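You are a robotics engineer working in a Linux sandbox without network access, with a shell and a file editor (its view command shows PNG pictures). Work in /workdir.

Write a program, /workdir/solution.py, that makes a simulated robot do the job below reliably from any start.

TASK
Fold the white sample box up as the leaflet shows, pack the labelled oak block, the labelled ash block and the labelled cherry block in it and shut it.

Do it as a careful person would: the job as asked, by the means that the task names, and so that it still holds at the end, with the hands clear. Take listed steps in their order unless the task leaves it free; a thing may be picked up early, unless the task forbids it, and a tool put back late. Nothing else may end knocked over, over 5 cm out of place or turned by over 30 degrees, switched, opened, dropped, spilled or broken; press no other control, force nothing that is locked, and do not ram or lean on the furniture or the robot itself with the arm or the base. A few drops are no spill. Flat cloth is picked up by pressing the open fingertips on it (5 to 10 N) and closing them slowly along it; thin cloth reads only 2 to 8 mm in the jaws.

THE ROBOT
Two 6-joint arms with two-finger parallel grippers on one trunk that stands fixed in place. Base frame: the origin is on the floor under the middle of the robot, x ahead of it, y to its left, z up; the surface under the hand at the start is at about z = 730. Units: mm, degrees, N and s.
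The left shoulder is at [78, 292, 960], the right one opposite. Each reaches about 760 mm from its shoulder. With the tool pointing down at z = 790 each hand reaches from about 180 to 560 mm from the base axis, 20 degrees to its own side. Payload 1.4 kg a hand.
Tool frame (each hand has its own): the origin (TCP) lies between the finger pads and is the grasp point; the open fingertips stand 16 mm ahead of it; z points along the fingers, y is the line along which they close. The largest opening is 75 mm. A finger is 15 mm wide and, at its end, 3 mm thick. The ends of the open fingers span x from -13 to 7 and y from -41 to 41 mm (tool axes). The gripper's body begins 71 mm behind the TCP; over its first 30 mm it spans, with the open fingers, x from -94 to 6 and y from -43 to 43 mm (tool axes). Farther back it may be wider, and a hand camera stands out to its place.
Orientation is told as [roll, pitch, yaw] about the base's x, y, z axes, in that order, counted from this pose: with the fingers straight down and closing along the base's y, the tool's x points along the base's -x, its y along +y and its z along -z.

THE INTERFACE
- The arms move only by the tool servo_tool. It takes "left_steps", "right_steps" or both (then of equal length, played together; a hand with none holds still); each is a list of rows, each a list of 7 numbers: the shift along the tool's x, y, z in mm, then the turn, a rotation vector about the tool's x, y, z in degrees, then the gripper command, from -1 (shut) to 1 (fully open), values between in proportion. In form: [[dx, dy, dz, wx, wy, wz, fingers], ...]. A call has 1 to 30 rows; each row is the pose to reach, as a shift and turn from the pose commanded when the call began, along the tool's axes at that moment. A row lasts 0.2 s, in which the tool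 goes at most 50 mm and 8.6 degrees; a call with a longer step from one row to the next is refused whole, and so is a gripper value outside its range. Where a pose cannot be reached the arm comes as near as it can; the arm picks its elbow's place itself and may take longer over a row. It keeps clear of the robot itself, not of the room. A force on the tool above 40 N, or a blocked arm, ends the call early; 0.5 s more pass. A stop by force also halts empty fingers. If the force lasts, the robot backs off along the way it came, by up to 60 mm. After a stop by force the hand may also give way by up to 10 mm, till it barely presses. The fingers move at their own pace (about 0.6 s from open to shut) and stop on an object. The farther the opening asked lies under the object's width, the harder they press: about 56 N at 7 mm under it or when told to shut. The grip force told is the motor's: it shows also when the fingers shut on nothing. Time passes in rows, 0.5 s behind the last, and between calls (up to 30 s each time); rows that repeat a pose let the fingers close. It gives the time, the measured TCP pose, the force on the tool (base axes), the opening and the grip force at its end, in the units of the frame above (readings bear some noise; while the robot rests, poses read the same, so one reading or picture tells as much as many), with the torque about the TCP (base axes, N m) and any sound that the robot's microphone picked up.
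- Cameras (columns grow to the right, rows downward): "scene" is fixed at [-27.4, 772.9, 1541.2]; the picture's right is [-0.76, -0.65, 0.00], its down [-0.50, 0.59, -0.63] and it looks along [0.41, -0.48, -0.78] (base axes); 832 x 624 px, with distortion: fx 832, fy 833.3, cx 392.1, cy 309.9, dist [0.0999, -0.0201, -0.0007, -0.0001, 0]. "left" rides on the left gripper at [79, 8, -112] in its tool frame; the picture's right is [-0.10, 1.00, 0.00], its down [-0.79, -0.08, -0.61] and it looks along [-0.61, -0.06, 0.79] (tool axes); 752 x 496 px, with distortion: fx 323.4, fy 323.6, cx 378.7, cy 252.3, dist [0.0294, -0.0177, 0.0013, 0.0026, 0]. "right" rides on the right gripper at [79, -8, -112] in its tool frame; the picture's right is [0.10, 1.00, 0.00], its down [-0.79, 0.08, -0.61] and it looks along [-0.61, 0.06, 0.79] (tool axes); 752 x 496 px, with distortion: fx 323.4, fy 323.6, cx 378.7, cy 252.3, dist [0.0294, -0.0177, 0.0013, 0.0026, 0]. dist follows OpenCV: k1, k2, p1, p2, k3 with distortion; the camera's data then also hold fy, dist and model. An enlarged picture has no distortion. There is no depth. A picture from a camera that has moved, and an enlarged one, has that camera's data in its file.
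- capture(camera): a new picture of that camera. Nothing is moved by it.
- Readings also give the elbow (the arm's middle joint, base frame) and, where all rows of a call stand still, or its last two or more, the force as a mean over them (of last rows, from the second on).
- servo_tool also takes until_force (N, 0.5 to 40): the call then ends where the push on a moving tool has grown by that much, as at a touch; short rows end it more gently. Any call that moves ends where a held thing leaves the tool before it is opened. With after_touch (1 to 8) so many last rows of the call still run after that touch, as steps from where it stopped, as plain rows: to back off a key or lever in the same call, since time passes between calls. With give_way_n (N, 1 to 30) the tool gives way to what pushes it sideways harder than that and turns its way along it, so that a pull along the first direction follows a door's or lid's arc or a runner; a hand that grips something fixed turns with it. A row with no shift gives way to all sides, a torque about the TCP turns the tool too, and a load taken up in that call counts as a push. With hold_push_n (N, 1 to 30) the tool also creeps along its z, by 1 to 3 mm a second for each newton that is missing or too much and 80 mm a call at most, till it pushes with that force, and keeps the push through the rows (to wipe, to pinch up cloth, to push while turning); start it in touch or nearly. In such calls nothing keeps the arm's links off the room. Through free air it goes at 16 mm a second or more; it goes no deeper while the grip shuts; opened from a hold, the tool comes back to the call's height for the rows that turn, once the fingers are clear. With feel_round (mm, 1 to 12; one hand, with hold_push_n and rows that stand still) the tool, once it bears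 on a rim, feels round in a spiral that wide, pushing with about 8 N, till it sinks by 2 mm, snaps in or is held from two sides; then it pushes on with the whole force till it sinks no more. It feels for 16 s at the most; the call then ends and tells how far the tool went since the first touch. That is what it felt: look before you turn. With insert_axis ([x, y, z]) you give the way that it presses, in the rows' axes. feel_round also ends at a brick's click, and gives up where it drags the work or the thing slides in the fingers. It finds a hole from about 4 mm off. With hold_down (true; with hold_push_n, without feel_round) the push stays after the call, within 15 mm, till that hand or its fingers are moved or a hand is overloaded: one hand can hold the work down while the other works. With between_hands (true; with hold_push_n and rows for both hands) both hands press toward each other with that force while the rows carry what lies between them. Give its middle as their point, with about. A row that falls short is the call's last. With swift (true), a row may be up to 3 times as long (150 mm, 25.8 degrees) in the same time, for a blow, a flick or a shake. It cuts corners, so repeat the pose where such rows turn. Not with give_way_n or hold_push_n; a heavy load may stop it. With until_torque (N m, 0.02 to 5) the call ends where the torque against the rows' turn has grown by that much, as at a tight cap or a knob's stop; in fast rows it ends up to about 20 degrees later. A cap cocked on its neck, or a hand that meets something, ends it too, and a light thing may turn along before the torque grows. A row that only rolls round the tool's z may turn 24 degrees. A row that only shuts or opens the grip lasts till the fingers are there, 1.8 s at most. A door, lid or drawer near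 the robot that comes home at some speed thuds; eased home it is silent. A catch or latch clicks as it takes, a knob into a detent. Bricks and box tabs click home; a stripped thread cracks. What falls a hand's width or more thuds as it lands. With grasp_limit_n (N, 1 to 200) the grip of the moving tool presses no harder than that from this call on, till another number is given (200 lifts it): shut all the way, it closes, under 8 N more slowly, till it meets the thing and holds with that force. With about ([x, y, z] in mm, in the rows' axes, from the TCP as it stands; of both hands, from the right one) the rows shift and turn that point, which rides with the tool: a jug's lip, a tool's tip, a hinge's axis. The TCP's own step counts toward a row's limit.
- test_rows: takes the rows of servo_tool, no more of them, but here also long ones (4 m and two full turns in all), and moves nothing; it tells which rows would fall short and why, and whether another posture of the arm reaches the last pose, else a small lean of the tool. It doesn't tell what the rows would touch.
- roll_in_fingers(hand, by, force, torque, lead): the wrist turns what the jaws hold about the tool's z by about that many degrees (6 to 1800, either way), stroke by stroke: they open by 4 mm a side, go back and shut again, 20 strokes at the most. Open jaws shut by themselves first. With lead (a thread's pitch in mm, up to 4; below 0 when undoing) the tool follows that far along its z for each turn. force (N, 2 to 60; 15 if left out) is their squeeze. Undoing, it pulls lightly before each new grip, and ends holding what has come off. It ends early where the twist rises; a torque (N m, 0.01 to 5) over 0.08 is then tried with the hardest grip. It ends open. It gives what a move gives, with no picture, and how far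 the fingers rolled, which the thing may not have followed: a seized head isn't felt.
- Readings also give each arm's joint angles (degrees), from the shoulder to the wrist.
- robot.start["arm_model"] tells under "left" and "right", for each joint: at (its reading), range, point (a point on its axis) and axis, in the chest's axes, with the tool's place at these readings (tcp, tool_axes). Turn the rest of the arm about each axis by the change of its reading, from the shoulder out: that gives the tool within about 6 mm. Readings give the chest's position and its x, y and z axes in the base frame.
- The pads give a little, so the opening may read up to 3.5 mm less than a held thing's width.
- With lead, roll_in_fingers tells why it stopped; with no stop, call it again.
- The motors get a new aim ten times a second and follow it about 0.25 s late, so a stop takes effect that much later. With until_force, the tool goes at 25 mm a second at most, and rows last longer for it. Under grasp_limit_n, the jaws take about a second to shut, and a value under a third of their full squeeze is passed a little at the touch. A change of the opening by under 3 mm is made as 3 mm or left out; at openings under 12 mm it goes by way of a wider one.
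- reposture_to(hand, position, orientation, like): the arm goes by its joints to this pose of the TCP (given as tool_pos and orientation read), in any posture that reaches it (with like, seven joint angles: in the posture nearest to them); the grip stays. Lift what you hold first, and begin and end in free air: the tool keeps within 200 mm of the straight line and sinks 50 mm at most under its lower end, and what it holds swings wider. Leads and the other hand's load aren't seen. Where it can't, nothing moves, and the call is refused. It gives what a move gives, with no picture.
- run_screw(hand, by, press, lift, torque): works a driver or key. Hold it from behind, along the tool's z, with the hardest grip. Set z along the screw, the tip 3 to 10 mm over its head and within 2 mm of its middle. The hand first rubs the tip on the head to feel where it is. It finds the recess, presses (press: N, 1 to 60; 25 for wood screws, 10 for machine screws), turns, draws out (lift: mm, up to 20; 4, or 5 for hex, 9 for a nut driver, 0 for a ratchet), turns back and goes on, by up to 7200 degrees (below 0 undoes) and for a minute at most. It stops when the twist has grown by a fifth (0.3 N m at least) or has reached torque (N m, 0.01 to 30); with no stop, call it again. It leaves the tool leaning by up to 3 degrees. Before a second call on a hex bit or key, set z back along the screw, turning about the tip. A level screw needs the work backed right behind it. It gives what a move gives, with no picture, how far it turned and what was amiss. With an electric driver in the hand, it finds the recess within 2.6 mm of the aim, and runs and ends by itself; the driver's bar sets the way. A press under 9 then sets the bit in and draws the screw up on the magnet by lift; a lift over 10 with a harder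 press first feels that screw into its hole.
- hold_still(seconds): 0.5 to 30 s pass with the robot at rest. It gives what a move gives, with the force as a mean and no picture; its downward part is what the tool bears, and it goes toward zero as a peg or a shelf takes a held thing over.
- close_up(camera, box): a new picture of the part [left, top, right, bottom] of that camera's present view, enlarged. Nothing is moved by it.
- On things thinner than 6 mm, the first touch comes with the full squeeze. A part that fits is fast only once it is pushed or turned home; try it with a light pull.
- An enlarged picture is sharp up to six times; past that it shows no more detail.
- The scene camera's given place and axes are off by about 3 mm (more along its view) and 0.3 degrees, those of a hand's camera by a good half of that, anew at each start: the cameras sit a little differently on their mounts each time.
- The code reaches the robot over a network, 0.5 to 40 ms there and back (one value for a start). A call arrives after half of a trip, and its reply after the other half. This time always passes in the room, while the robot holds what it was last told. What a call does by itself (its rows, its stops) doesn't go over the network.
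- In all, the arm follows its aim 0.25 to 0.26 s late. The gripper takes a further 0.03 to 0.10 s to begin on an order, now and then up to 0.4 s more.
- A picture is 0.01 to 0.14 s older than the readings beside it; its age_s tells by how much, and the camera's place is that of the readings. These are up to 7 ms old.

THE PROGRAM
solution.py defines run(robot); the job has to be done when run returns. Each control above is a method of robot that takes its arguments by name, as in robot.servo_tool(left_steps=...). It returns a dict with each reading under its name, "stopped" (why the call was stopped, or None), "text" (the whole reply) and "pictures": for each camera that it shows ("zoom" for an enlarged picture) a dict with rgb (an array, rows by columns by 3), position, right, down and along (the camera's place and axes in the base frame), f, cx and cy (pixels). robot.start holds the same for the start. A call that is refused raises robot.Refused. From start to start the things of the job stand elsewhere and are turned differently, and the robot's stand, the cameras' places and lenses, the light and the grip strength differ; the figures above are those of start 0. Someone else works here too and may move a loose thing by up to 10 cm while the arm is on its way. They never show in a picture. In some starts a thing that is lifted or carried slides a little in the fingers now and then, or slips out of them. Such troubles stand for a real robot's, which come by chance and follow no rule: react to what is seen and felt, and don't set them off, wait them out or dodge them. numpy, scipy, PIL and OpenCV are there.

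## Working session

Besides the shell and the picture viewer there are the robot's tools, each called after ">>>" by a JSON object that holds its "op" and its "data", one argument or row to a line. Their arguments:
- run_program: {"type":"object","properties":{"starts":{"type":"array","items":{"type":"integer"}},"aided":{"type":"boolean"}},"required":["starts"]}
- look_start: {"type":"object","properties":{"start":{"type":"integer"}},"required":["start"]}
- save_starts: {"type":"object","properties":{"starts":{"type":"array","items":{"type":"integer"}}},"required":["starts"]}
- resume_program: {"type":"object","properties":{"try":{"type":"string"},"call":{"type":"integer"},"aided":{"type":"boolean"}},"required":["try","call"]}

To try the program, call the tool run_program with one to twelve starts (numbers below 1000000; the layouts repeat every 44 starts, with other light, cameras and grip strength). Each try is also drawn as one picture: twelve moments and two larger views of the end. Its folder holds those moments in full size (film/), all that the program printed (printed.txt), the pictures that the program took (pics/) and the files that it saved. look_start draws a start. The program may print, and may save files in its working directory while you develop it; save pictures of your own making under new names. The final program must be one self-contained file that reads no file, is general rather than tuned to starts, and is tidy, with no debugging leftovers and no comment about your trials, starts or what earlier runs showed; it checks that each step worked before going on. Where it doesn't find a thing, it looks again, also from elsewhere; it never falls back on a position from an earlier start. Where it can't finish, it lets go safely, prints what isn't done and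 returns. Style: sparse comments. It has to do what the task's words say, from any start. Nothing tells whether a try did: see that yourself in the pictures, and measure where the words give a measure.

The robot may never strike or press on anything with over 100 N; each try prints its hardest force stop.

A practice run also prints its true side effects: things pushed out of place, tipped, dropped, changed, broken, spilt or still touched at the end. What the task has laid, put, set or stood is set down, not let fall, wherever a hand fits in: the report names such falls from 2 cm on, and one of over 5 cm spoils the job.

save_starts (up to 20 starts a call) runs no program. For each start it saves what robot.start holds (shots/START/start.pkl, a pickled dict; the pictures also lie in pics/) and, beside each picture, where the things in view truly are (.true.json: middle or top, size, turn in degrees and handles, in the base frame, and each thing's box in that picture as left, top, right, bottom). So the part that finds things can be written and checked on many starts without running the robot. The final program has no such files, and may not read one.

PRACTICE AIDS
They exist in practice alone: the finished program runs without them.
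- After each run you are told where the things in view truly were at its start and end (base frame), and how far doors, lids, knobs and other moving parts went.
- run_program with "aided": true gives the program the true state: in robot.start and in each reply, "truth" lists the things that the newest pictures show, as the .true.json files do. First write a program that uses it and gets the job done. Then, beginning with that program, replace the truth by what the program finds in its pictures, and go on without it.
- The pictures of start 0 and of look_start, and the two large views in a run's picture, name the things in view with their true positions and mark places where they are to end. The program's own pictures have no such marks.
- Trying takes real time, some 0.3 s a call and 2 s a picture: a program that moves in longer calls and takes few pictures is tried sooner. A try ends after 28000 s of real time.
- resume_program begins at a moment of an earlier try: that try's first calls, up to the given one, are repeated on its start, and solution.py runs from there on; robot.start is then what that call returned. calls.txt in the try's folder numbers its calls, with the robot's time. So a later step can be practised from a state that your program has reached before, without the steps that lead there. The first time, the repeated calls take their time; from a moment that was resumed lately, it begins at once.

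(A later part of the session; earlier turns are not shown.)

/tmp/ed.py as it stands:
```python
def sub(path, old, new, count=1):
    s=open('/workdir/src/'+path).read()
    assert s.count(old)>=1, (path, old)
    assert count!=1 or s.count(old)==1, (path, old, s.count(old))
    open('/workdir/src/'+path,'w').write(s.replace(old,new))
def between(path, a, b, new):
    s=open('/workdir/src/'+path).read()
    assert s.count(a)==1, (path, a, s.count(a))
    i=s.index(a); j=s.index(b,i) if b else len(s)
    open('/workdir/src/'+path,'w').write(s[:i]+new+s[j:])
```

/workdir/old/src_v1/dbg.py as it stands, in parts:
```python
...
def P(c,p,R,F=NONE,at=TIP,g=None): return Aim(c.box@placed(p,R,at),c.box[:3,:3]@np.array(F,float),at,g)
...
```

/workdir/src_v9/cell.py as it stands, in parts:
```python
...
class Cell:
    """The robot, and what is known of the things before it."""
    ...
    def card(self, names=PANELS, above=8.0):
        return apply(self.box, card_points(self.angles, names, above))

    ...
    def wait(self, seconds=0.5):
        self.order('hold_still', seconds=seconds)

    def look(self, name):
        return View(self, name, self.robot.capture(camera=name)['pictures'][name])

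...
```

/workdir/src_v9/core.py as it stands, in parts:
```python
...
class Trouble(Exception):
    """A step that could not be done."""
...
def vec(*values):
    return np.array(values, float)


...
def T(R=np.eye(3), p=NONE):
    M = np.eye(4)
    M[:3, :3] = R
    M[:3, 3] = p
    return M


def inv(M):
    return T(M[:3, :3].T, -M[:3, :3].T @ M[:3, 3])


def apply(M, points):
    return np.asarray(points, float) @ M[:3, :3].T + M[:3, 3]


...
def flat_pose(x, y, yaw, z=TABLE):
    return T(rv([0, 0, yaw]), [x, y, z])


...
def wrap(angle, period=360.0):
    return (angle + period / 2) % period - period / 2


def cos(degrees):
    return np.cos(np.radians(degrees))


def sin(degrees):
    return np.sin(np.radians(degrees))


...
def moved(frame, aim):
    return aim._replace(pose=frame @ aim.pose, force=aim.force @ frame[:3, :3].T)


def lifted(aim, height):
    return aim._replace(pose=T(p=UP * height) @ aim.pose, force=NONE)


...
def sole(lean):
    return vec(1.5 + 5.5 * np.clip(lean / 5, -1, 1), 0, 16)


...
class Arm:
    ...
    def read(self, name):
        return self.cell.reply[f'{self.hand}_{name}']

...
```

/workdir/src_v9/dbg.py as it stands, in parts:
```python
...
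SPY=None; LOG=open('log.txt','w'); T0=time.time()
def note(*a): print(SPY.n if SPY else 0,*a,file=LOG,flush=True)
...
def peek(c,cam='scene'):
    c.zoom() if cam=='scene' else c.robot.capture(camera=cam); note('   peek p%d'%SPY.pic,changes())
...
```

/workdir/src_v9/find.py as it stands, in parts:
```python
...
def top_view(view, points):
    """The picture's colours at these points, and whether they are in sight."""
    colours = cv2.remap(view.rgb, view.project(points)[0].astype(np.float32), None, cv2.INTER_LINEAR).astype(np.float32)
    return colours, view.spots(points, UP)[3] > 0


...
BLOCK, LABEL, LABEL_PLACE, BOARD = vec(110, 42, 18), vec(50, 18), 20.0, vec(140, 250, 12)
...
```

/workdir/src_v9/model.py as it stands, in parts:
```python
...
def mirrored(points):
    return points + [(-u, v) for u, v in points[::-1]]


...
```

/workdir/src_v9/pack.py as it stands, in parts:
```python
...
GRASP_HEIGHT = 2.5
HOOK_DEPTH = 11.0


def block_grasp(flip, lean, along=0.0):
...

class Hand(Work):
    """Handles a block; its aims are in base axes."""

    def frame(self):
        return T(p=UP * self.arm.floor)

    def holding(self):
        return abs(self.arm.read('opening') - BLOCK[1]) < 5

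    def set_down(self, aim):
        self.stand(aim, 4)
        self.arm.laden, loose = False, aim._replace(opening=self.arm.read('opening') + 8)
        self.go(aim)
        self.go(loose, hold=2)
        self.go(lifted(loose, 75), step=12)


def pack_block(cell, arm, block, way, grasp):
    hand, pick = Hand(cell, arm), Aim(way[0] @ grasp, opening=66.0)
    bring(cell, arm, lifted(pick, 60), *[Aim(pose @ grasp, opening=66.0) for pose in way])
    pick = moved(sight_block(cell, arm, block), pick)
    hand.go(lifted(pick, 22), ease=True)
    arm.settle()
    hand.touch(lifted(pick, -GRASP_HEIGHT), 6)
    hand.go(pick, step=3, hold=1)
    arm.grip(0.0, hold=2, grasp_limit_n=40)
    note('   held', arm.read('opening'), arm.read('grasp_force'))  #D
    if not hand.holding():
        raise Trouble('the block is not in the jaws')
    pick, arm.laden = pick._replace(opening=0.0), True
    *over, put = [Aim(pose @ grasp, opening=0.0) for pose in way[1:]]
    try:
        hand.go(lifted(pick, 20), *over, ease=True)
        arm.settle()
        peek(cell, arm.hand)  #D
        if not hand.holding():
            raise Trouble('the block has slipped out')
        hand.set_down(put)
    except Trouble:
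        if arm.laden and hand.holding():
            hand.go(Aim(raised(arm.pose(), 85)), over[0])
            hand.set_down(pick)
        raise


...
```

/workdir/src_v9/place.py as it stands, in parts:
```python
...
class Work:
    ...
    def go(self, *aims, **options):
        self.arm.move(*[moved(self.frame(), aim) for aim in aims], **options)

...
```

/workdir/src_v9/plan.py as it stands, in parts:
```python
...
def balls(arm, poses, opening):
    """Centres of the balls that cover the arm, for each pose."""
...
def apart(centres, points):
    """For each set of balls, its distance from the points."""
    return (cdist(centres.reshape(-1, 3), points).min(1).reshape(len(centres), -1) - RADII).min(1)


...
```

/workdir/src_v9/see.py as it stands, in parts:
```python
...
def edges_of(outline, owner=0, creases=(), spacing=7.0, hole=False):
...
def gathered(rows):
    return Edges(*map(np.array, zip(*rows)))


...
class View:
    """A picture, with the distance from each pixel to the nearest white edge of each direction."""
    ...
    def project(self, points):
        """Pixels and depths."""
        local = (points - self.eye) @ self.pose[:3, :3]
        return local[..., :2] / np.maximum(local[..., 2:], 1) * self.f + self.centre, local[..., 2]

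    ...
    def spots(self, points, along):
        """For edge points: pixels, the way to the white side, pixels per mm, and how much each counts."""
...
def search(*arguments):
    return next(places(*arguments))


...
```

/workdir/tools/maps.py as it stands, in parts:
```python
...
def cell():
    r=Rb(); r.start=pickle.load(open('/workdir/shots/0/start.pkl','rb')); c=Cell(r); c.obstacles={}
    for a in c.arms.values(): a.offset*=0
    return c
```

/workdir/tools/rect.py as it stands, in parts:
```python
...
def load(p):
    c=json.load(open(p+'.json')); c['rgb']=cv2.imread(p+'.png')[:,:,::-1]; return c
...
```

```bash
cd /workdir; python3 - <<'E'
exec(open('/workdir/tools/ed.py').read())
sub('pack.py','''class Hand(Work):
''','''def slide_in_jaws(view, held):
    """How far the block has got along its length from the place `held` in the tool's axes, going by its label."""
    xs, shifts, pose = np.arange(-110.0, 150), np.arange(-60.0, 61), view.carrier @ held
    points = apply(pose, np.stack(np.meshgrid(xs, (-16, -14, -5, -2, 2, 5, 14, 16), [BLOCK[2] / 2]), -1)[:, :, 0])
    logs, pixels = np.log(top_view(view, points)[0] + 25), view.project(points[3])[0]
    strips = (logs[..., 2] - logs[..., 0]).reshape(4, 2, -1).mean(1)
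    paper = np.clip((strips[1:3].mean(0) - strips[[0, 3]].max(0) - 0.09) / 0.05, -1, 1)
    seen = (pixels[:, 1] > 3) & (pixels[:, 1] < view.project(apply(view.carrier, PALM))[0][1])
    scores = (np.abs(xs - LABEL_PLACE - shifts[:, None]) < LABEL[0] / 2) @ (paper * seen) - np.abs(shifts) / 10
    return shifts[scores.argmax()] * pose[:3, 0]


class Hand(Work):
''')
sub('pack.py','''HOOK_DEPTH = 11.0
''','''HOOK_DEPTH = 11.0
PALM = vec(9, 0, -58)  # the gripper's edge, behind which its camera sees nothing
''')
sub('pack.py','''        peek(cell, arm.hand)  #D
        if not hand.holding():
            raise Trouble('the block has slipped out')
        hand.set_down(put)
''','''        if not hand.holding():
            raise Trouble('the block has slipped out')
        cell.wait()
        slide = slide_in_jaws(cell.look(arm.hand), inv(way[0] @ grasp) @ block.pose)
        note('   slide p%d' % SPY.pic, slide, (arm.pose() @ inv(way[0] @ grasp) @ block.pose)[:3, 3], SPY.blocks.get(block.name))  #D
        if np.linalg.norm(slide) > 9:
            put = moved(T(p=-slide), put)
            if apart(balls(arm, put.pose[None], 46.0), cell.card()).min() < -10:
                raise Trouble('the block is held too far off its middle')
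            hand.go(lifted(put, 72), ease=True)
        hand.set_down(put)
''')
E
tools/mk.sh; cat > tools/heldset.py <<'E'
# offline: the in-hand pictures of aided dev runs -> measured slide against a true-pose reference, with induced shifts
exec(open('/workdir/tools/blockset.py').read())
def held_views(RUN):
    for d in sorted(glob.glob(f'/workdir/runs/{RUN}_start*')):
        L=pickle.load(open(d+'/log.pkl','rb')); st=pickle.load(open(d+'/ck.pkl','rb'))['start']
        fs=sorted((f for f in glob.glob(d+'/pics/*.png') if not f.split('/')[-1].startswith('000')),key=lambda f:int(f.split('/')[-1].split('_')[0]))
        ps={int(m) for m in re.findall(r'held [\d. ]+\n\d+ +peek p(\d+)',open(d+'/log.txt').read())}
        c=Cell(types.SimpleNamespace(start=st)); last=None
        for r in L:
            if 'left_opening' in r and not r['kind'].startswith(('capture','close')): last=r
            if r['kind']=='capture right' and r['pic'] in ps:
                c.reply=last; c.mount_errors=r['mount']
                for h,a in c.arms.items(): a.offset=r['arms'][h]['offset']
                f=fs[r['pic']-1]; P=json.load(open(f[:-3]+'json')); P['rgb']=np.array(Image.open(f).convert('RGB'))
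                ts=[t for t in r.get('truth') or [] if 'block' in t['name']]
                if ts: yield d.split('/')[-1],r['pic'],c,View(c,'right',P),max(ts,key=lambda t:t['centre'][2]),f
for RUN in sys.argv[1:]:
  for run,p,c,v,t,f in held_views(RUN):
    tool=v.carrier; x=tool[:3,0]; heading=np.degrees(np.arctan2(-tool[0,1],tool[1,1]))
    yaw=t['yaw']+wrap(heading-t['yaw'],180); lean=np.degrees(np.arctan2(tool[:3,2]@(cos(yaw),sin(yaw),0),-tool[2,2]))
    # block level, centred between the jaws, its foot GRASP_HEIGHT under the sole; along from the truth
    so=min((apply(tool,sole(l)) for l in (9,-9)),key=lambda q:q[2]); ax=vec(cos(yaw),sin(yaw),0)
    along=(vec(*t['centre'])-so)@ax
    pose=flat_pose(*(so+along*ax)[:2],yaw,so[2]-GRASP_HEIGHT+9)
    out=[]
    for s in (0,-45,-25,25,45):
        out.append(round(slide_in_jaws(v,inv(tool)@pose@T(p=(-s,0,0)))@ax-s))
    print(run,p,t['name'][9:12],'lean %.0f along %.0f camside %d tilt %s'%(lean,along,np.sign(x@ax),t['tilt']),out)
E
python3 tools/heldset.py 091 092 2>&1 | tail -90
```

```text
091_start13 257 oak lean -24 along 2 camside 1 tilt 1 [1, 1, 1, 1, 1]
091_start13 264 ash lean -12 along 1 camside 1 tilt 1 [0, 0, 0, 0, 0]
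091_start13 271 che lean -24 along 5 camside 1 tilt 2 [3, 4, 4, 3, 3]
091_start15 252 ash lean -36 along -15 camside 1 tilt 0 [5, 5, 5, 5, 5]
091_start15 262 oak lean -24 along -4 camside 1 tilt 2 [8, 10, 10, 8, 8]
091_start15 269 che lean -24 along -11 camside 1 tilt 1 [0, 3, 3, 0, 0]
091_start18 253 oak lean -36 along -15 camside 1 tilt 1 [0, 3, 3, -2, -2]
091_start18 260 ash lean -12 along -6 camside 1 tilt 3 [10, 11, 11, 10, 10]
091_start18 267 che lean -24 along -6 camside 1 tilt 1 [9, 10, 10, 9, 9]
091_start21 252 oak lean 24 along 1 camside -1 tilt 0 [7, 9, 9, 7, 7]
091_start21 259 ash lean 24 along -1 camside -1 tilt 1 [-3, -3, -3, -4, -4]
091_start21 266 che lean 48 along -28 camside -1 tilt 1 [-6, -6, -6, -7, -7]
091_start22 260 oak lean -24 along -4 camside 1 tilt 2 [7, 7, 7, 7, 7]
091_start22 267 ash lean 12 along 4 camside -1 tilt 1 [-6, -6, -6, -6, -6]
091_start22 274 che lean -24 along -3 camside 1 tilt 1 [6, 6, 6, 6, 6]
091_start24 285 oak lean 24 along 4 camside -1 tilt 2 [8, 9, 9, 8, 8]
091_start24 292 ash lean 36 along 5 camside -1 tilt 1 [11, 11, 11, 11, 11]
091_start24 299 che lean 48 along 7 camside -1 tilt 1 [18, 24, 24, 18, 15]
091_start25 289 oak lean -24 along 6 camside 1 tilt 1 [-3, -3, -3, -3, -3]
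091_start25 296 ash lean -24 along 4 camside 1 tilt 1 [-2, -2, -2, -2, -2]
091_start25 303 che lean -36 along 2 camside 1 tilt 1 [-4, -4, -4, -8, -8]
091_start27 288 oak lean -36 along -0 camside 1 tilt 1 [0, 0, 0, 0, 0]
091_start27 295 ash lean -24 along -0 camside 1 tilt 1 [-2, -2, -2, -2, -2]
091_start27 302 che lean -48 along 1 camside 1 tilt 1 [19, 33, 25, 19, 15]
091_start29 271 oak lean 11 along -3 camside -1 tilt 1 [0, 0, 0, 0, 0]
091_start29 281 ash lean 12 along -4 camside -1 tilt 1 [-1, -1, -1, -1, -1]
091_start29 295 che lean 12 along -5 camside -1 tilt 1 [-2, -2, -2, -2, -2]
091_start31 264 oak lean -36 along -13 camside 1 tilt 1 [0, 0, 0, -6, -6]
091_start31 271 ash lean -24 along -4 camside 1 tilt 2 [4, 4, 4, 4, 4]
091_start31 278 che lean -24 along -6 camside 1 tilt 1 [7, 9, 9, 7, 7]
091_start32 258 oak lean -24 along 3 camside 1 tilt 1 [-3, -3, -3, -4, -4]
091_start32 265 ash lean -23 along 4 camside 1 tilt 2 [0, 2, 2, 0, 0]
091_start32 272 che lean -24 along 5 camside 1 tilt 2 [-1, -1, -1, -1, -1]
091_start72 264 ash lean -24 along 6 camside 1 tilt 0 [-16, -15, -16, -21, -21]
091_start72 274 che lean -12 along 7 camside 1 tilt 1 [-5, -5, -5, -6, -6]
091_start72 281 oak lean 12 along 18 camside 1 tilt 2 [9, 11, 11, 9, 9]
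091_start72 288 oak lean 24 along 0 camside -1 tilt 2 [11, 11, 11, 11, 11]
092_start36 253 oak lean -36 along -1 camside 1 tilt 1 [-1, -1, -1, -1, -1]
092_start36 260 ash lean -24 along -1 camside 1 tilt 1 [0, 1, 1, 0, 0]
092_start36 267 che lean -24 along 0 camside 1 tilt 1 [1, 2, 2, 1, 1]
092_start37 243 ash lean -36 along -2 camside 1 tilt 0 [0, 1, 1, -1, -1]
092_start37 253 che lean -24 along 0 camside 1 tilt 0 [0, 1, 1, -1, -1]
092_start37 266 oak lean -24 along -1 camside 1 tilt 1 [6, 6, 6, 6, 6]
092_start38 263 oak lean -35 along -2 camside 1 tilt 1 [5, 6, 6, 5, 5]
092_start38 270 ash lean 12 along 1 camside -1 tilt 2 [-8, -8, -8, -9, -9]
092_start38 284 che lean -24 along -0 camside 1 tilt 1 [3, 3, 3, 3, 3]
092_start39 325 oak lean 36 along 17 camside -1 tilt 1 [0, 3, 3, -4, -4]
092_start39 332 ash lean 12 along 9 camside -1 tilt 1 [-7, -7, -7, -7, -7]
092_start39 339 che lean 24 along 8 camside -1 tilt 1 [-9, -9, -9, -10, -10]
092_start42 261 oak lean 36 along 8 camside -1 tilt 2 [-21, -15, -21, -22, -22]
092_start42 269 ash lean 13 along 5 camside -1 tilt 2 [-8, -8, -8, -9, -9]
092_start42 276 che lean 24 along 10 camside -1 tilt 1 [-12, -12, -12, -12, -12]
092_start43 285 oak lean -24 along 5 camside 1 tilt 1 [-6, -6, -6, -7, -7]
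092_start43 292 ash lean -24 along 4 camside 1 tilt 1 [-3, -3, -3, -4, -4]
092_start43 301 che lean -24 along 2 camside 1 tilt 0 [-6, -6, -6, -11, -11]
092_start49 248 oak lean -24 along 2 camside 1 tilt 0 [-9, -9, -9, -14, -14]
092_start49 261 ash lean -24 along 2 camside 1 tilt 0 [-7, -7, -7, -8, -8]
092_start49 280 che lean -23 along 2 camside 1 tilt 0 [-6, -6, -6, -8, -8]
092_start58 292 ash lean 36 along 11 camside -1 tilt 1 [-18, -15, -18, -18, -18]
092_start58 302 che lean 24 along 6 camside -1 tilt 1 [-5, -5, -5, -8, -8]
092_start58 315 oak lean 24 along 8 camside -1 tilt 1 [-23, -15, -23, -25, -25]
092_start60 267 oak lean -24 along 3 camside 1 tilt 1 [-3, -3, -3, -6, -6]
092_start60 274 ash lean 12 along -2 camside -1 tilt 2 [0, 0, 0, 0, 0]
092_start60 293 che lean 24 along 2 camside -1 tilt 1 [0, 5, 5, 0, 0]
092_start61 263 che lean 36 along 12 camside -1 tilt 1 [-10, -10, -10, -10, -10]
092_start61 270 ash lean 48 along 37 camside -1 tilt 1 [-18, -15, -18, -18, -18]
092_start70 279 ash lean -36 along -43 camside 1 tilt 1 [19, 20, 20, 19, 15]
092_start70 286 che lean -36 along -13 camside 1 tilt 1 [6, 10, 10, 6, 6]
092_start70 293 oak lean -48 along -37 camside 1 tilt 1 [42, 45, 42, 35, 15]
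092_start85 282 oak lean 36 along 12 camside -1 tilt 1 [-5, -5, -5, -7, -7]
092_start85 289 ash lean 48 along 6 camside -1 tilt 3 [-39, 71, -35, -39, -45]
092_start85 314 che lean 48 along 11 camside -1 tilt 1 [8, 11, 11, 8, 8]
```

```bash
cd /workdir; python3 - <<'E'
exec(open('/workdir/tools/ed.py').read())
between('pack.py','def slide_in_jaws','class Hand(Work)','''def slide_in_jaws(view, held):
    """How far the block has got along its length from the place `held` in the tool's axes, going by its label's rim."""
    pose, rim = view.carrier @ held, gathered(edges_of(mirrored([(25, -9), (25, 9)]), spacing=3))
    shifts = np.array(list(product(range(-60, 61, 2), (-2, -1, 0, 1, 2), np.arange(-6, 6.1, 0.75))))
    points = apply(pose, rim.points * (1, 1, 0) + (LABEL_PLACE, 0, BLOCK[2] / 2) + shifts[:, None])
    pixels, normals = view.spots(points, rim.along @ pose[:3, :3].T)[:2]
    logs = np.log(cv2.GaussianBlur(view.rgb.astype(np.float32), (0, 0), 1.0) + 25)
    inner, outer = (cv2.remap(logs[..., 2] - logs[..., 0], np.float32(pixels + side * normals), None, cv2.INTER_LINEAR)
                    for side in (1.5, -1.5))
    seen = (pixels[..., 1] > 4) & (pixels[..., 1] < view.project(apply(view.carrier, PALM))[0][1])
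    scores = (np.clip((inner - outer) / 0.15 - 0.3, -0.3, 1) * seen).sum(1) - np.abs(shifts[:, 0]) / 20
    note('   label', shifts[scores.argmax()], scores.max().round())  #D
    return shifts[scores.argmax(), 0] * pose[:3, 0]


''')
E
sed -n 1,66p src/see.py; cat tools/ed.py; tools/mk.sh; python3 - <<'E'
s=open('/workdir/tools/heldset.py').read()
s=s.replace("ps={int(m) for m in re.findall(r'held [\\d. ]+\\n\\d+ +peek p(\\d+)',open(d+'/log.txt').read())}","""ps={}; g=None
        for l in open(d+'/log.txt'):
            if ' pack ' in l: g=[np.array(x.split(),float) for x in re.findall(r'\\[(.*?)\\]',l)]; was=0
            if ' relay ' in l: g=None
            if re.search(r'held [\\d.]+ [\\d.]+$',l): was=1
            elif g is not None and 'peek p' in l and was: ps[int(re.search(r'p(\\d+)',l)[1])]=g; was=0""").replace("['centre'][2]),f","['centre'][2]),ps[r['pic']]")
s=s.replace("    pose=flat","    true=along; along=-25*round((f[1][0]+16*f[0][0]-6*np.sign(f[0][0])*-0)/25)*np.sign(f[0][0]*lean)\n    pose=flat").replace("'lean %.0f along %.0f camside %d tilt %s'%(lean,along,","'lean %.0f along %.0f/%.0f camside %d tilt %s'%(lean,along,true,")
s=s.replace("for RUN in","note=lambda *a:None\nfor RUN in")
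open('/workdir/tools/heldset.py','w').write(s)
E
time python3 tools/heldset.py 091 092 2>&1 | tail -90 | cut -c5-
```

```text
# ---------------------------------------------------------------- seeing

# Points on edges, the way along each (the face lies to its left), and what they belong to.
Edges = namedtuple('Edges', 'points along owner cut')


def edges_of(outline, owner=0, creases=(), spacing=7.0, hole=False):
    a = np.array(outline, float)
    b = np.roll(a, -1, 0)
    sense = np.sign(np.sum(a[:, 0] * b[:, 1] - a[:, 1] * b[:, 0])) * (-1 if hole else 1)
    rows = []
    for i, (p, q) in enumerate(zip(a, b)):
        count = int(np.linalg.norm(q - p) / spacing)
        rows += [((*(p + (q - p) * (k + 1) / (count + 1)), 0), (*(sense * unit(q - p)), 0), owner, i not in creases)
                 for k in range(count)]
    return rows


def gathered(rows):
    return Edges(*map(np.array, zip(*rows)))


def picked(table, index):
    return type(table)(*(column[index] for column in table))


def panel_map():
    plan = np.full((560, 320), -1, np.int16)
    for i, panel in enumerate(PANELS.values()):
        cv2.fillPoly(plan, [np.round((np.array(panel[3]) + (160, 200)) * 16).astype(np.int32)], i, shift=4)
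    return plan


BLOOM = 0.25  # pixels by which white spreads
NAMES = list(PANELS)
PANEL_MAP = panel_map()
BLANK_EDGES = gathered([row for i, panel in enumerate(PANELS.values()) for row in edges_of(panel[3], i, panel[4])]
                       + [row for slot in SLOTS for row in edges_of(slot, hole=True)])
CARRIES = np.array([[name in family(crease) for crease in CREASES] for name in NAMES])


def box_edges(box, angles, eye, names=NAMES):
    """The edges of these panels at which white card meets something else, as seen from the eye."""
    frames = box @ np.array(list(panel_frames(angles).values()))
    points, along, owner, cut = picked(BLANK_EDGES, np.isin(BLANK_EDGES.owner, [NAMES.index(name) for name in names]))
    R, p = frames[:, :3, :3], frames[:, :3, 3]
    eyes = np.einsum('ki,kij->kj', eye - p, R)
    facing = np.sign(eyes[owner, 2:] - CARD / 2)
    out = np.cross(along, UP)
    probes, points = points + 2.5 * out + UP * CARD / 2, points + UP * (1 + facing) * CARD / 2
    sight = eyes[owner] - points
    distance = np.linalg.norm(sight, axis=1)
    stripe = cut & ((sight * out).sum(1) > 0.22 * distance)
    points, along, probes = (np.einsum('nij,nj->ni', R[owner], x) for x in (points, along * facing, probes))
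    rays = (probes + p[owner] - eye) @ R
    with np.errstate(all='ignore'):
        share = (CARD / 2 - eyes[:, 2:]) / rays[..., 2]
        hits = eyes[:, None, :2] + share[..., None] * rays[..., :2]
        hits = np.nan_to_num(hits + (160.5, 200.5)).clip(0, (319, 559)).astype(int)
    index = np.arange(len(NAMES))[:, None]
    met = (PANEL_MAP[hits[..., 1], hits[..., 0]] == index) & (index != owner) & (share > 0)
    hidden = (met & (share < 1 - 2 / distance)).any(0)
    return picked(Edges(points + p[owner], along, owner, cut), ~hidden & (stripe | ~met.any(0)))


def sub(path, old, new, count=1):
    s=open('/workdir/src/'+path).read()
    assert s.count(old)>=1, (path, old)
    assert count!=1 or s.count(old)==1, (path, old, s.count(old))
    open('/workdir/src/'+path,'w').write(s.replace(old,new))
def between(path, a, b, new):
    s=open('/workdir/src/'+path).read()
    assert s.count(a)==1, (path, a, s.count(a))
    i=s.index(a); j=s.index(b,i) if b else len(s)
    open('/workdir/src/'+path,'w').write(s[:i]+new+s[j:])
start13 257 oak lean -24 along -0/2 camside 1 tilt 1 [0, 1, 1, 1, 1]
start13 264 ash lean -12 along -0/1 camside 1 tilt 1 [-2, -1, -1, -1, -1]
start13 271 che lean -24 along -0/5 camside 1 tilt 2 [4, 3, 3, 3, 3]
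start15 252 ash lean -36 along -0/-15 camside 1 tilt 0 [-8, -7, -7, -7, -7]
start15 262 oak lean -24 along -0/-4 camside 1 tilt 2 [0, -1, -1, -1, -1]
start15 269 che lean -24 along -0/-11 camside 1 tilt 1 [-4, -3, -3, -9, -9]
start18 253 oak lean -36 along -0/-15 camside 1 tilt 1 [-4, -3, -3, -3, -3]
start18 260 ash lean -12 along -0/-6 camside 1 tilt 3 [4, 3, 3, 3, 3]
start18 267 che lean -24 along -0/-6 camside 1 tilt 1 [2, 3, 3, 3, 3]
start21 252 oak lean 24 along 0/1 camside -1 tilt 0 [0, 7, 7, 1, 1]
start21 259 ash lean 24 along 0/-1 camside -1 tilt 1 [0, 3, 3, 3, 3]
start21 266 che lean 48 along -25/-28 camside -1 tilt 1 [-2, -3, -3, -3, -3]
start22 260 oak lean -24 along -0/-4 camside 1 tilt 2 [0, 1, 1, -1, -1]
start22 267 ash lean 12 along 0/4 camside -1 tilt 1 [0, 1, 1, 1, 1]
start22 274 che lean -24 along -0/-3 camside 1 tilt 1 [0, 3, 3, -3, -3]
start24 285 oak lean 24 along 0/4 camside -1 tilt 2 [6, 17, 17, 9, 9]
start24 292 ash lean 36 along 0/5 camside -1 tilt 1 [10, 9, 9, 9, 9]
start24 299 che lean 48 along 0/7 camside -1 tilt 1 [6, 15, 15, 5, 5]
start25 289 oak lean -24 along -0/6 camside 1 tilt 1 [2, 1, 1, 1, 1]
start25 296 ash lean -24 along -0/4 camside 1 tilt 1 [2, 3, 3, 3, 3]
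start25 303 che lean -36 along -0/2 camside 1 tilt 1 [0, 5, 5, 1, 1]
start27 288 oak lean -36 along -0/-0 camside 1 tilt 1 [-2, -3, -3, -3, -3]
start27 295 ash lean -24 along -0/-0 camside 1 tilt 1 [-6, -5, -5, -5, -5]
start27 302 che lean -48 along -0/1 camside 1 tilt 1 [-4, -3, -3, -9, -9]
start29 271 oak lean 11 along 0/-3 camside -1 tilt 1 [0, 1, 1, -1, -1]
start29 281 ash lean 12 along 0/-4 camside -1 tilt 1 [0, -1, -1, -1, -1]
start29 295 che lean 12 along 0/-5 camside -1 tilt 1 [0, -1, -1, -5, -5]
start31 264 oak lean -36 along -0/-13 camside 1 tilt 1 [-4, -3, -3, -3, -3]
start31 271 ash lean -24 along -0/-4 camside 1 tilt 2 [-2, 1, 1, 1, 1]
start31 278 che lean -24 along -0/-6 camside 1 tilt 1 [0, 5, 5, 1, 1]
start32 258 oak lean -24 along -0/3 camside 1 tilt 1 [0, 1, 1, -1, -1]
start32 265 ash lean -23 along -0/4 camside 1 tilt 2 [0, 1, 1, 1, 1]
start32 272 che lean -24 along -0/5 camside 1 tilt 2 [0, 3, 3, 1, 1]
start72 264 ash lean -24 along -0/6 camside 1 tilt 0 [-4, -5, -5, -7, -7]
start72 274 che lean -12 along -0/7 camside 1 tilt 1 [0, 1, 1, -1, -1]
start72 288 oak lean 24 along 0/0 camside -1 tilt 2 [10, 11, 11, 9, 9]
start36 253 oak lean -36 along -0/-1 camside 1 tilt 1 [-2, -1, -1, -1, -1]
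start36 260 ash lean -24 along -0/-1 camside 1 tilt 1 [-6, -5, -5, -5, -5]
start36 267 che lean -24 along -0/0 camside 1 tilt 1 [0, -1, -1, -3, -3]
start37 243 ash lean -36 along -0/-2 camside 1 tilt 0 [4, 5, 5, 5, 5]
start37 253 che lean -24 along -0/0 camside 1 tilt 0 [2, 3, 3, 3, 3]
start37 266 oak lean -24 along -0/-1 camside 1 tilt 1 [4, 3, 3, 3, 3]
start38 263 oak lean -35 along -0/-2 camside 1 tilt 1 [0, 1, 1, -3, -3]
start38 270 ash lean 12 along 0/1 camside -1 tilt 2 [-2, -1, -1, -1, -1]
start38 284 che lean -24 along -0/-0 camside 1 tilt 1 [0, 3, 3, -1, -1]
start39 325 oak lean 36 along 0/17 camside -1 tilt 1 [6, 5, 5, 3, 3]
start39 332 ash lean 12 along 0/9 camside -1 tilt 1 [2, 3, 3, 1, 1]
start39 339 che lean 24 along 0/8 camside -1 tilt 1 [-2, -3, -3, -3, -3]
start42 261 oak lean 36 along 0/8 camside -1 tilt 2 [4, 3, 3, 3, 3]
start42 269 ash lean 13 along 0/5 camside -1 tilt 2 [-2, -1, -1, -1, -1]
start42 276 che lean 24 along 0/10 camside -1 tilt 1 [0, 9, 9, -1, -1]
start43 285 oak lean -24 along -0/5 camside 1 tilt 1 [0, 1, 1, 1, 1]
start43 292 ash lean -24 along -0/4 camside 1 tilt 1 [2, 1, 1, 1, 1]
start43 301 che lean -24 along -0/2 camside 1 tilt 0 [0, 1, 1, -3, -3]
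start49 248 oak lean -24 along -0/2 camside 1 tilt 0 [-2, -1, -1, -1, -1]
start49 261 ash lean -24 along -0/2 camside 1 tilt 0 [-4, -5, -5, -5, -5]
start49 280 che lean -23 along -0/2 camside 1 tilt 0 [0, 1, 1, -1, -1]
start58 292 ash lean 36 along 0/11 camside -1 tilt 1 [2, 5, 5, 3, 3]
start58 302 che lean 24 along 0/6 camside -1 tilt 1 [0, 3, 3, -7, -7]
start58 315 oak lean 24 along 0/8 camside -1 tilt 1 [-6, -7, -7, -7, -7]
start60 267 oak lean -24 along -0/3 camside 1 tilt 1 [0, 1, 1, -1, -1]
start60 274 ash lean 12 along 0/-2 camside -1 tilt 2 [0, 1, 1, 1, 1]
start60 293 che lean 24 along 0/2 camside -1 tilt 1 [0, 5, 5, -7, -7]
start61 263 che lean 36 along 0/12 camside -1 tilt 1 [6, 11, 11, 9, 9]
start61 270 ash lean 48 along 25/37 camside -1 tilt 1 [16, 15, 15, 15, 15]
start70 279 ash lean -36 along -25/-43 camside 1 tilt 1 [-4, -3, -3, -3, -3]
start70 286 che lean -36 along -0/-13 camside 1 tilt 1 [0, 3, 3, -9, -9]
start70 293 oak lean -48 along -25/-37 camside 1 tilt 1 [0, -1, -1, -1, -1]
start85 282 oak lean 36 along 0/12 camside -1 tilt 1 [2, 5, 5, 5, 5]
start85 289 ash lean 48 along 0/6 camside -1 tilt 3 [-4, -5, -5, -5, -5]
start85 314 che lean 48 along 0/11 camside -1 tilt 1 [6, 5, 5, 5, 5]
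real	0m30.378s
user	0m28.923s
sys	0m2.368s
```

```bash
cd /workdir; python3 - <<'E'
exec(open('/workdir/tools/ed.py').read())
sub('pack.py','np.linalg.norm(slide) > 9','np.linalg.norm(slide) > 12')
E
for d in runs/091_* runs/092_*; do echo -n "$(basename $d | cut -c10-): "; awk '/DO Roll/{on=1; printf "%s%s%s%s ",$6,$7,$8,$9} on&&/wipe|eased/{printf "%s ",($2=="eased"?"E":$3)} on&&/ hard /{printf "H"} on&&/ ridge /{printf "R"} on&&/check/{on=0; printf " | "}' $d/log.txt; echo; done; awk '/DO Roll/{on=1} on{print} on&&/check/{on=0}' runs/091_start25/log.txt | cut -c1-170; python3 tools/brief.py 091_start25 500 900 | cut -c1-400 | grep -v "^[0-9]* Roll" | head -20
```

```text
13: [40.0,1.0,0.0,12.0] 0 0 0 3 1 4 2 5 8 E 3 1 0 HR | 
15: [-40.0,1.0,20.0,12.0] 0 0 0 3 6 9 HHHR | 
18: [-40.0,1.0,20.0,12.0] 0 3 1 0 0 3 6 HR | 
21: [-40.0,1.0,20.0,12.0] 0 0 3 1 0 3 6 3 HHHHHR | 
22: [-40.0,1.0,20.0,12.0] 0 0 3 1 4 2 5 8 E 3 1 0 HR | 
24: [-40.0,1.0,20.0,12.0] 0 3 6 9 E 3 1 0 0 0 0 HRHR | 
25: [40.0,1.0,0.0,12.0] 0 0 3 1 0 3 1 0 HR | [20.0,1.0,0.0,12.0] 0 0 HR | 
27: [-40.0,1.0,20.0,12.0] 0 0 3 1 0 3 1 0 HR | 
29: [-40.0,1.0,20.0,12.0] 0 3 1 4 7 3 6 HR | 
31: [-40.0,1.0,20.0,12.0] 0 0 0 3 1 4 2 1 0 HRHR | 
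32: [-40.0,1.0,20.0,12.0] 0 0 3 1 0 3 1 0 0 HR | 
72: [-40.0,1.0,20.0,12.0] 0 0 3 1 0 3 6 3 1 HR | 
36: [-40.0,1.0,20.0,12.0] 0 0 3 1 0 3 6 3 1 HR | 
37: [-40.0,1.0,20.0,12.0] 0 0 3 6 3 1 0 0 0 HR | 
38: [20.0,1.0,-10.0,12.0] 0 0 3 1 4 2 5 8 4 HR | 
39: [40.0,1.0,-10.0,12.0] 0 0 3 1 0 3 6 3 HR | 
42: [-40.0,1.0,20.0,12.0] 0 3 1 0 3 1 HHHR | 
43: [-40.0,1.0,20.0,12.0] 0 0 3 1 0 3 1 HRHR | 
49: [-40.0,1.0,20.0,12.0] 0 0 3 1 0 3 1 0 0 0 HR | 
58: [-40.0,1.0,20.0,12.0] 0 0 3 1 0 3 1 0 HR | 
60: [-40.0,1.0,20.0,12.0] 0 0 3 1 4 2 5 2 1 HR | 
61: [-40.0,1.0,20.0,12.0] 0 0 0 3 6 3 1 0 0 3 6 HHHRHR | 
70: [-40.0,1.0,20.0,12.0] 0 3 1 4 7 E 3 1 0 0 3 HHRHR | 
85: [-40.0,1.0,20.0,12.0] 0 0 3 6 3 1 4 7 HR | 
558 DO Roll front right [40.0, 1.0, 0.0, 12.0] score 14 hold [ 0. 65.] [ 0.2  0.1 -1. ] -16.0 hold [-72.  -82.5] [ 0.6 -0.2 -0.8] -20.0 at [446.  96. -36.]
563   glance p164 [ 1.7  0.1 -0.2] sup 70 0.99
567    touch left 1.0 -0.0
571   glance p166 [-1.7 -1.9  0.1] sup 111 0.90
575    step [0.5 0.6 0.5] g 14.2 0.0 [46.4 63.4] [32.6 66.6] p167 fe-=79 side-=79 inner=14 front=51 fe+=80 side+=80
577    step [ 0.5  0.9 -0.1] g 14.2 0.1 [36.6 67.1] [22.8 70.3] p168 fe-=81 front=59
579    step [ 0.7  1.2 -0.7] g 19.0 0.1 [28.9 68.1] [10.4 72.2] p169 fe-=83 front=67 top=30 fe+=84
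581    step [ 0.9  1.4 -1.2] g 33.8 0.0 [32.2 65.4] [-0.8 72.7] p170 fe-=85 front=75 top=33
583    step [ 1.   1.7 -1.9] g 45.8 0.0 [30.2 61. ] [-14.5  70.8] p171 fe-=88 inner=17 front=83 top=36 fe+=88
585    step [ 1.1  1.8 -2.6] g 49.7 0.1 [23.3 55.5] [-25.2  66.3] p172 fe-=98 inner=20 front=90 top=38 fe+=96
587    wipe 0 g 52.6 0.0 [22.6 52. ] [-28.9  62.9] p173 fe-=100 inner=26 front=92
589    wipe 0 g 52.6 0.1 [22.  50.2] [-29.4  61.3] p174 inner=29 top=40
591    wipe 3 g 52.8 0.4 [22.  46.3] [-29.7  57. ] p175 inner=35 top=42 fe+=98
593    wipe 1 g 45.6 0.0 [13.3 42.9] [-31.3  52.5] p176 fe-=102 side-=82 top=51 side+=82
595    wipe 0 g 37.7 0.0 [ 4.9 42. ] [-32.   50.1] p177 side-=84 top=56
597    wipe 3 g 34.6 0.1 [ 3.1 38.4] [-30.8  45.6] p178 fe-=100 inner=44 side+=84
599    wipe 1 g 31.7 0.9 [ 0.5 23.5] [-30.8  28.7] p179 fe-=93 side-=88 inner=57 front=90 top=77 fe+=93 side+=88
601    wipe 0 g 20.6 2.9 [ 0.4 15.4] [-20.2  15.5] p180 fe-=90 inner=67 top=93 fe+=90
603    hard g 8.6 36.9 [-1.7 19.1] [-10.3  19.2] p181 inner=109 top=71
609   glance p183 [ 0.8 -2.  -0.2] sup 81 0.91
611    held g 9.8 8.5 [-0.6 18.2] [-10.4  18.3] p184 
616    ridge g 9.6 7.6 [-0.2 18.5] [-9.8 18.6] p185 
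616    presser [-78.  -85.3  46.3] [-0.8, 0.4, 23.2]
617   !!  click, click
618    stroked g 9.6 6.0 [ 1.1 12.7] [-8.5 12.7] p186 inner=93 top=87
620    loosed g 14.4 0.0 [ 1.9 12. ] [-12.5  12. ] p187 inner=90 top=90
624    open g 24.5 0.0 [ 7.7 14.8] [-16.8  14.8] p188 
631 check p191 t1040 sup 490 0.91 err [-9.9  5.   0.9] front~73.5+-1.0 inner~106.1+-7.3 |  BAD front:73/89 inner:106/179
672 DO Roll front right [20.0, 1.0, 0.0, 12.0] score -3 hold [ 0. 65.] [ 0.  0. -1.] -16.0 hold [-72.  -82.5] [ 0.6 -0.2 -0.8] -20.0 at [446.  93. -36.]
677   glance p205 [ 1.4  0.1 -0.1] sup 50 0.97
681    touch left 1.8 0.9
685   glance p207 [ 0.  -0.7  0. ] sup 37 0.96
691    step [ 0.5  0.7 -0.3] g 47.5 0.0 [11.8 61. ] [-34.5  71.8] p208 
693    step [ 0.5  0.5 -0.6] g 47.5 0.0 [14.3 58.7] [-31.9  69.4] p209 
695    step [ 0.4  0.5 -0.8] g 50.6 0.1 [17.1 57.8] [-32.2  69.2] p210 
697    step [ 0.5  0.6 -1.1] g 50.6 0.0 [18.9 55.7] [-30.4  67. ] p211 
699    step [ 0.6  0.5 -1.1] g 50.6 0.1 [19.4 55.6] [-29.9  66.9] p212 
701    step [ 0.6  0.7 -1.3] g 50.6 0.1 [21.2 54. ] [-28.1  65.1] p213 
703    wipe 0 g 50.6 0.0 [22.  37.2] [-27.6  47.1] p214 
705    wipe 0 g 32.6 0.1 [19.5 11. ] [-12.9  14.6] p215 
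707    hard g 8.4 55.1 [ 4.4 14.8] [-4.  14.7] p216 inner=101 top=79 box(452, 84, -38, 0)
713   glance p218 [ 0.7 -3.7 -0.4] sup 60 0.88
715    held g 9.8 4.1 [-0.  14.8] [-9.8 14.8] p219  box(455, 88, -38, 0)
719   !! stopped in row 13 (right hand): the held thing left the tool; the commanded 
721    ridge g 8.6 55.5 [ 1.1 14.2] [-7.5 14.2] p220 inner=97 top=84
721    presser [-81.9 -86.8  44.6] [-1.0, 1.3, 24.9]
723    loosed g 13.7 0.9 [ 0.8 16.4] [-12.9  16.4] p221 inner=90 top=90
727    open g 23.5 0.0 [ 8.4 14. ] [-15.1  13.9] p222 
736 check p225 t1204 sup 584 0.87 err [-9.2  4.5  1.4] front~89.4+-1.1 inner~54.0+-5.3 |  BAD inner:54/179
> front~41 inner~35 
502 == locking the front wall t849 cpu47 wall982 
502 Wall side+ R [-35,1,30] s16 at [454 124 -28] wall 2.2 55.2; > side+~84 
518 Wall side- L [0,1,0] s28 at [456 124 -28] wall 2.2 55; > side-~83 
534 carry left side- (0, 1, 0) 28 1 wall 2.2 55.4; !! w 1 (row 1: the arm can't take that pose from this postur TROUBLE the left arm was stopped p159 box(456, 90, -37, 0) > side+~83 side-~82 
631 Crease front R [-15,1,0,0] s16 at [445 94 -36] astride 70.3 0.1 p196; grasp 8.6 55.3 p197; stood r46.2 8.4 55 p198 inner=96 top=83; deep r44 9.1 19.5 p199; bent 8.9 18.8 p200; > front~89 inner~43 BAD inner:44/179 
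736 == folding the lid's flaps t1204 cpu347 wall1986 
736 carry left side- (0, -1, 0) 27 1 wall 2.2 54.8; > side+~87 side-~90 
755 Pinch wing+ L [0,1,0,19] s13 at [407 126 -9] pinch 23 12.5; shut 64.1 10.1; top 58.8 9 p233 wing+=34; > wing+~12 
776 Nip wing+ L [0,-1,0,0] s22 at [405 127 -9] over 7.7 16.2 p239 wing+=78; > wing+~41 
798 Nip wing+ L [0,1,0,0] s27 at [390 133 -10] !! stopped in row 25 (left hand): the held thing left the to over 3.4 7.4 p245 wing+=105; > wing+~57 
821 Pinch wing- L [-30,-1,0,32] s13 at [388 133 -9] pinch 26 12.5; shut 66.5 9.1; top 53.8 7.7 p251 wing-=54; > wing-~27 
842 Nip wing- L [-30,-1,0,0] s17 at [389 133 -9] over 3.8 7.3 p257 wing-=103; > wing-~57 
865 Pinch tuck L [0,-1,0,32] s26 at [396 135 -10] pinch 26 12.5; shut 68.2 8.8; top 46.1 8 p263 tuck=48; > tuck~22 
887 Nip tuck L [0,-1,0,0] s27 at [395 128 -10] !! stopped in row 26 (left hand): the held thing left the to
```

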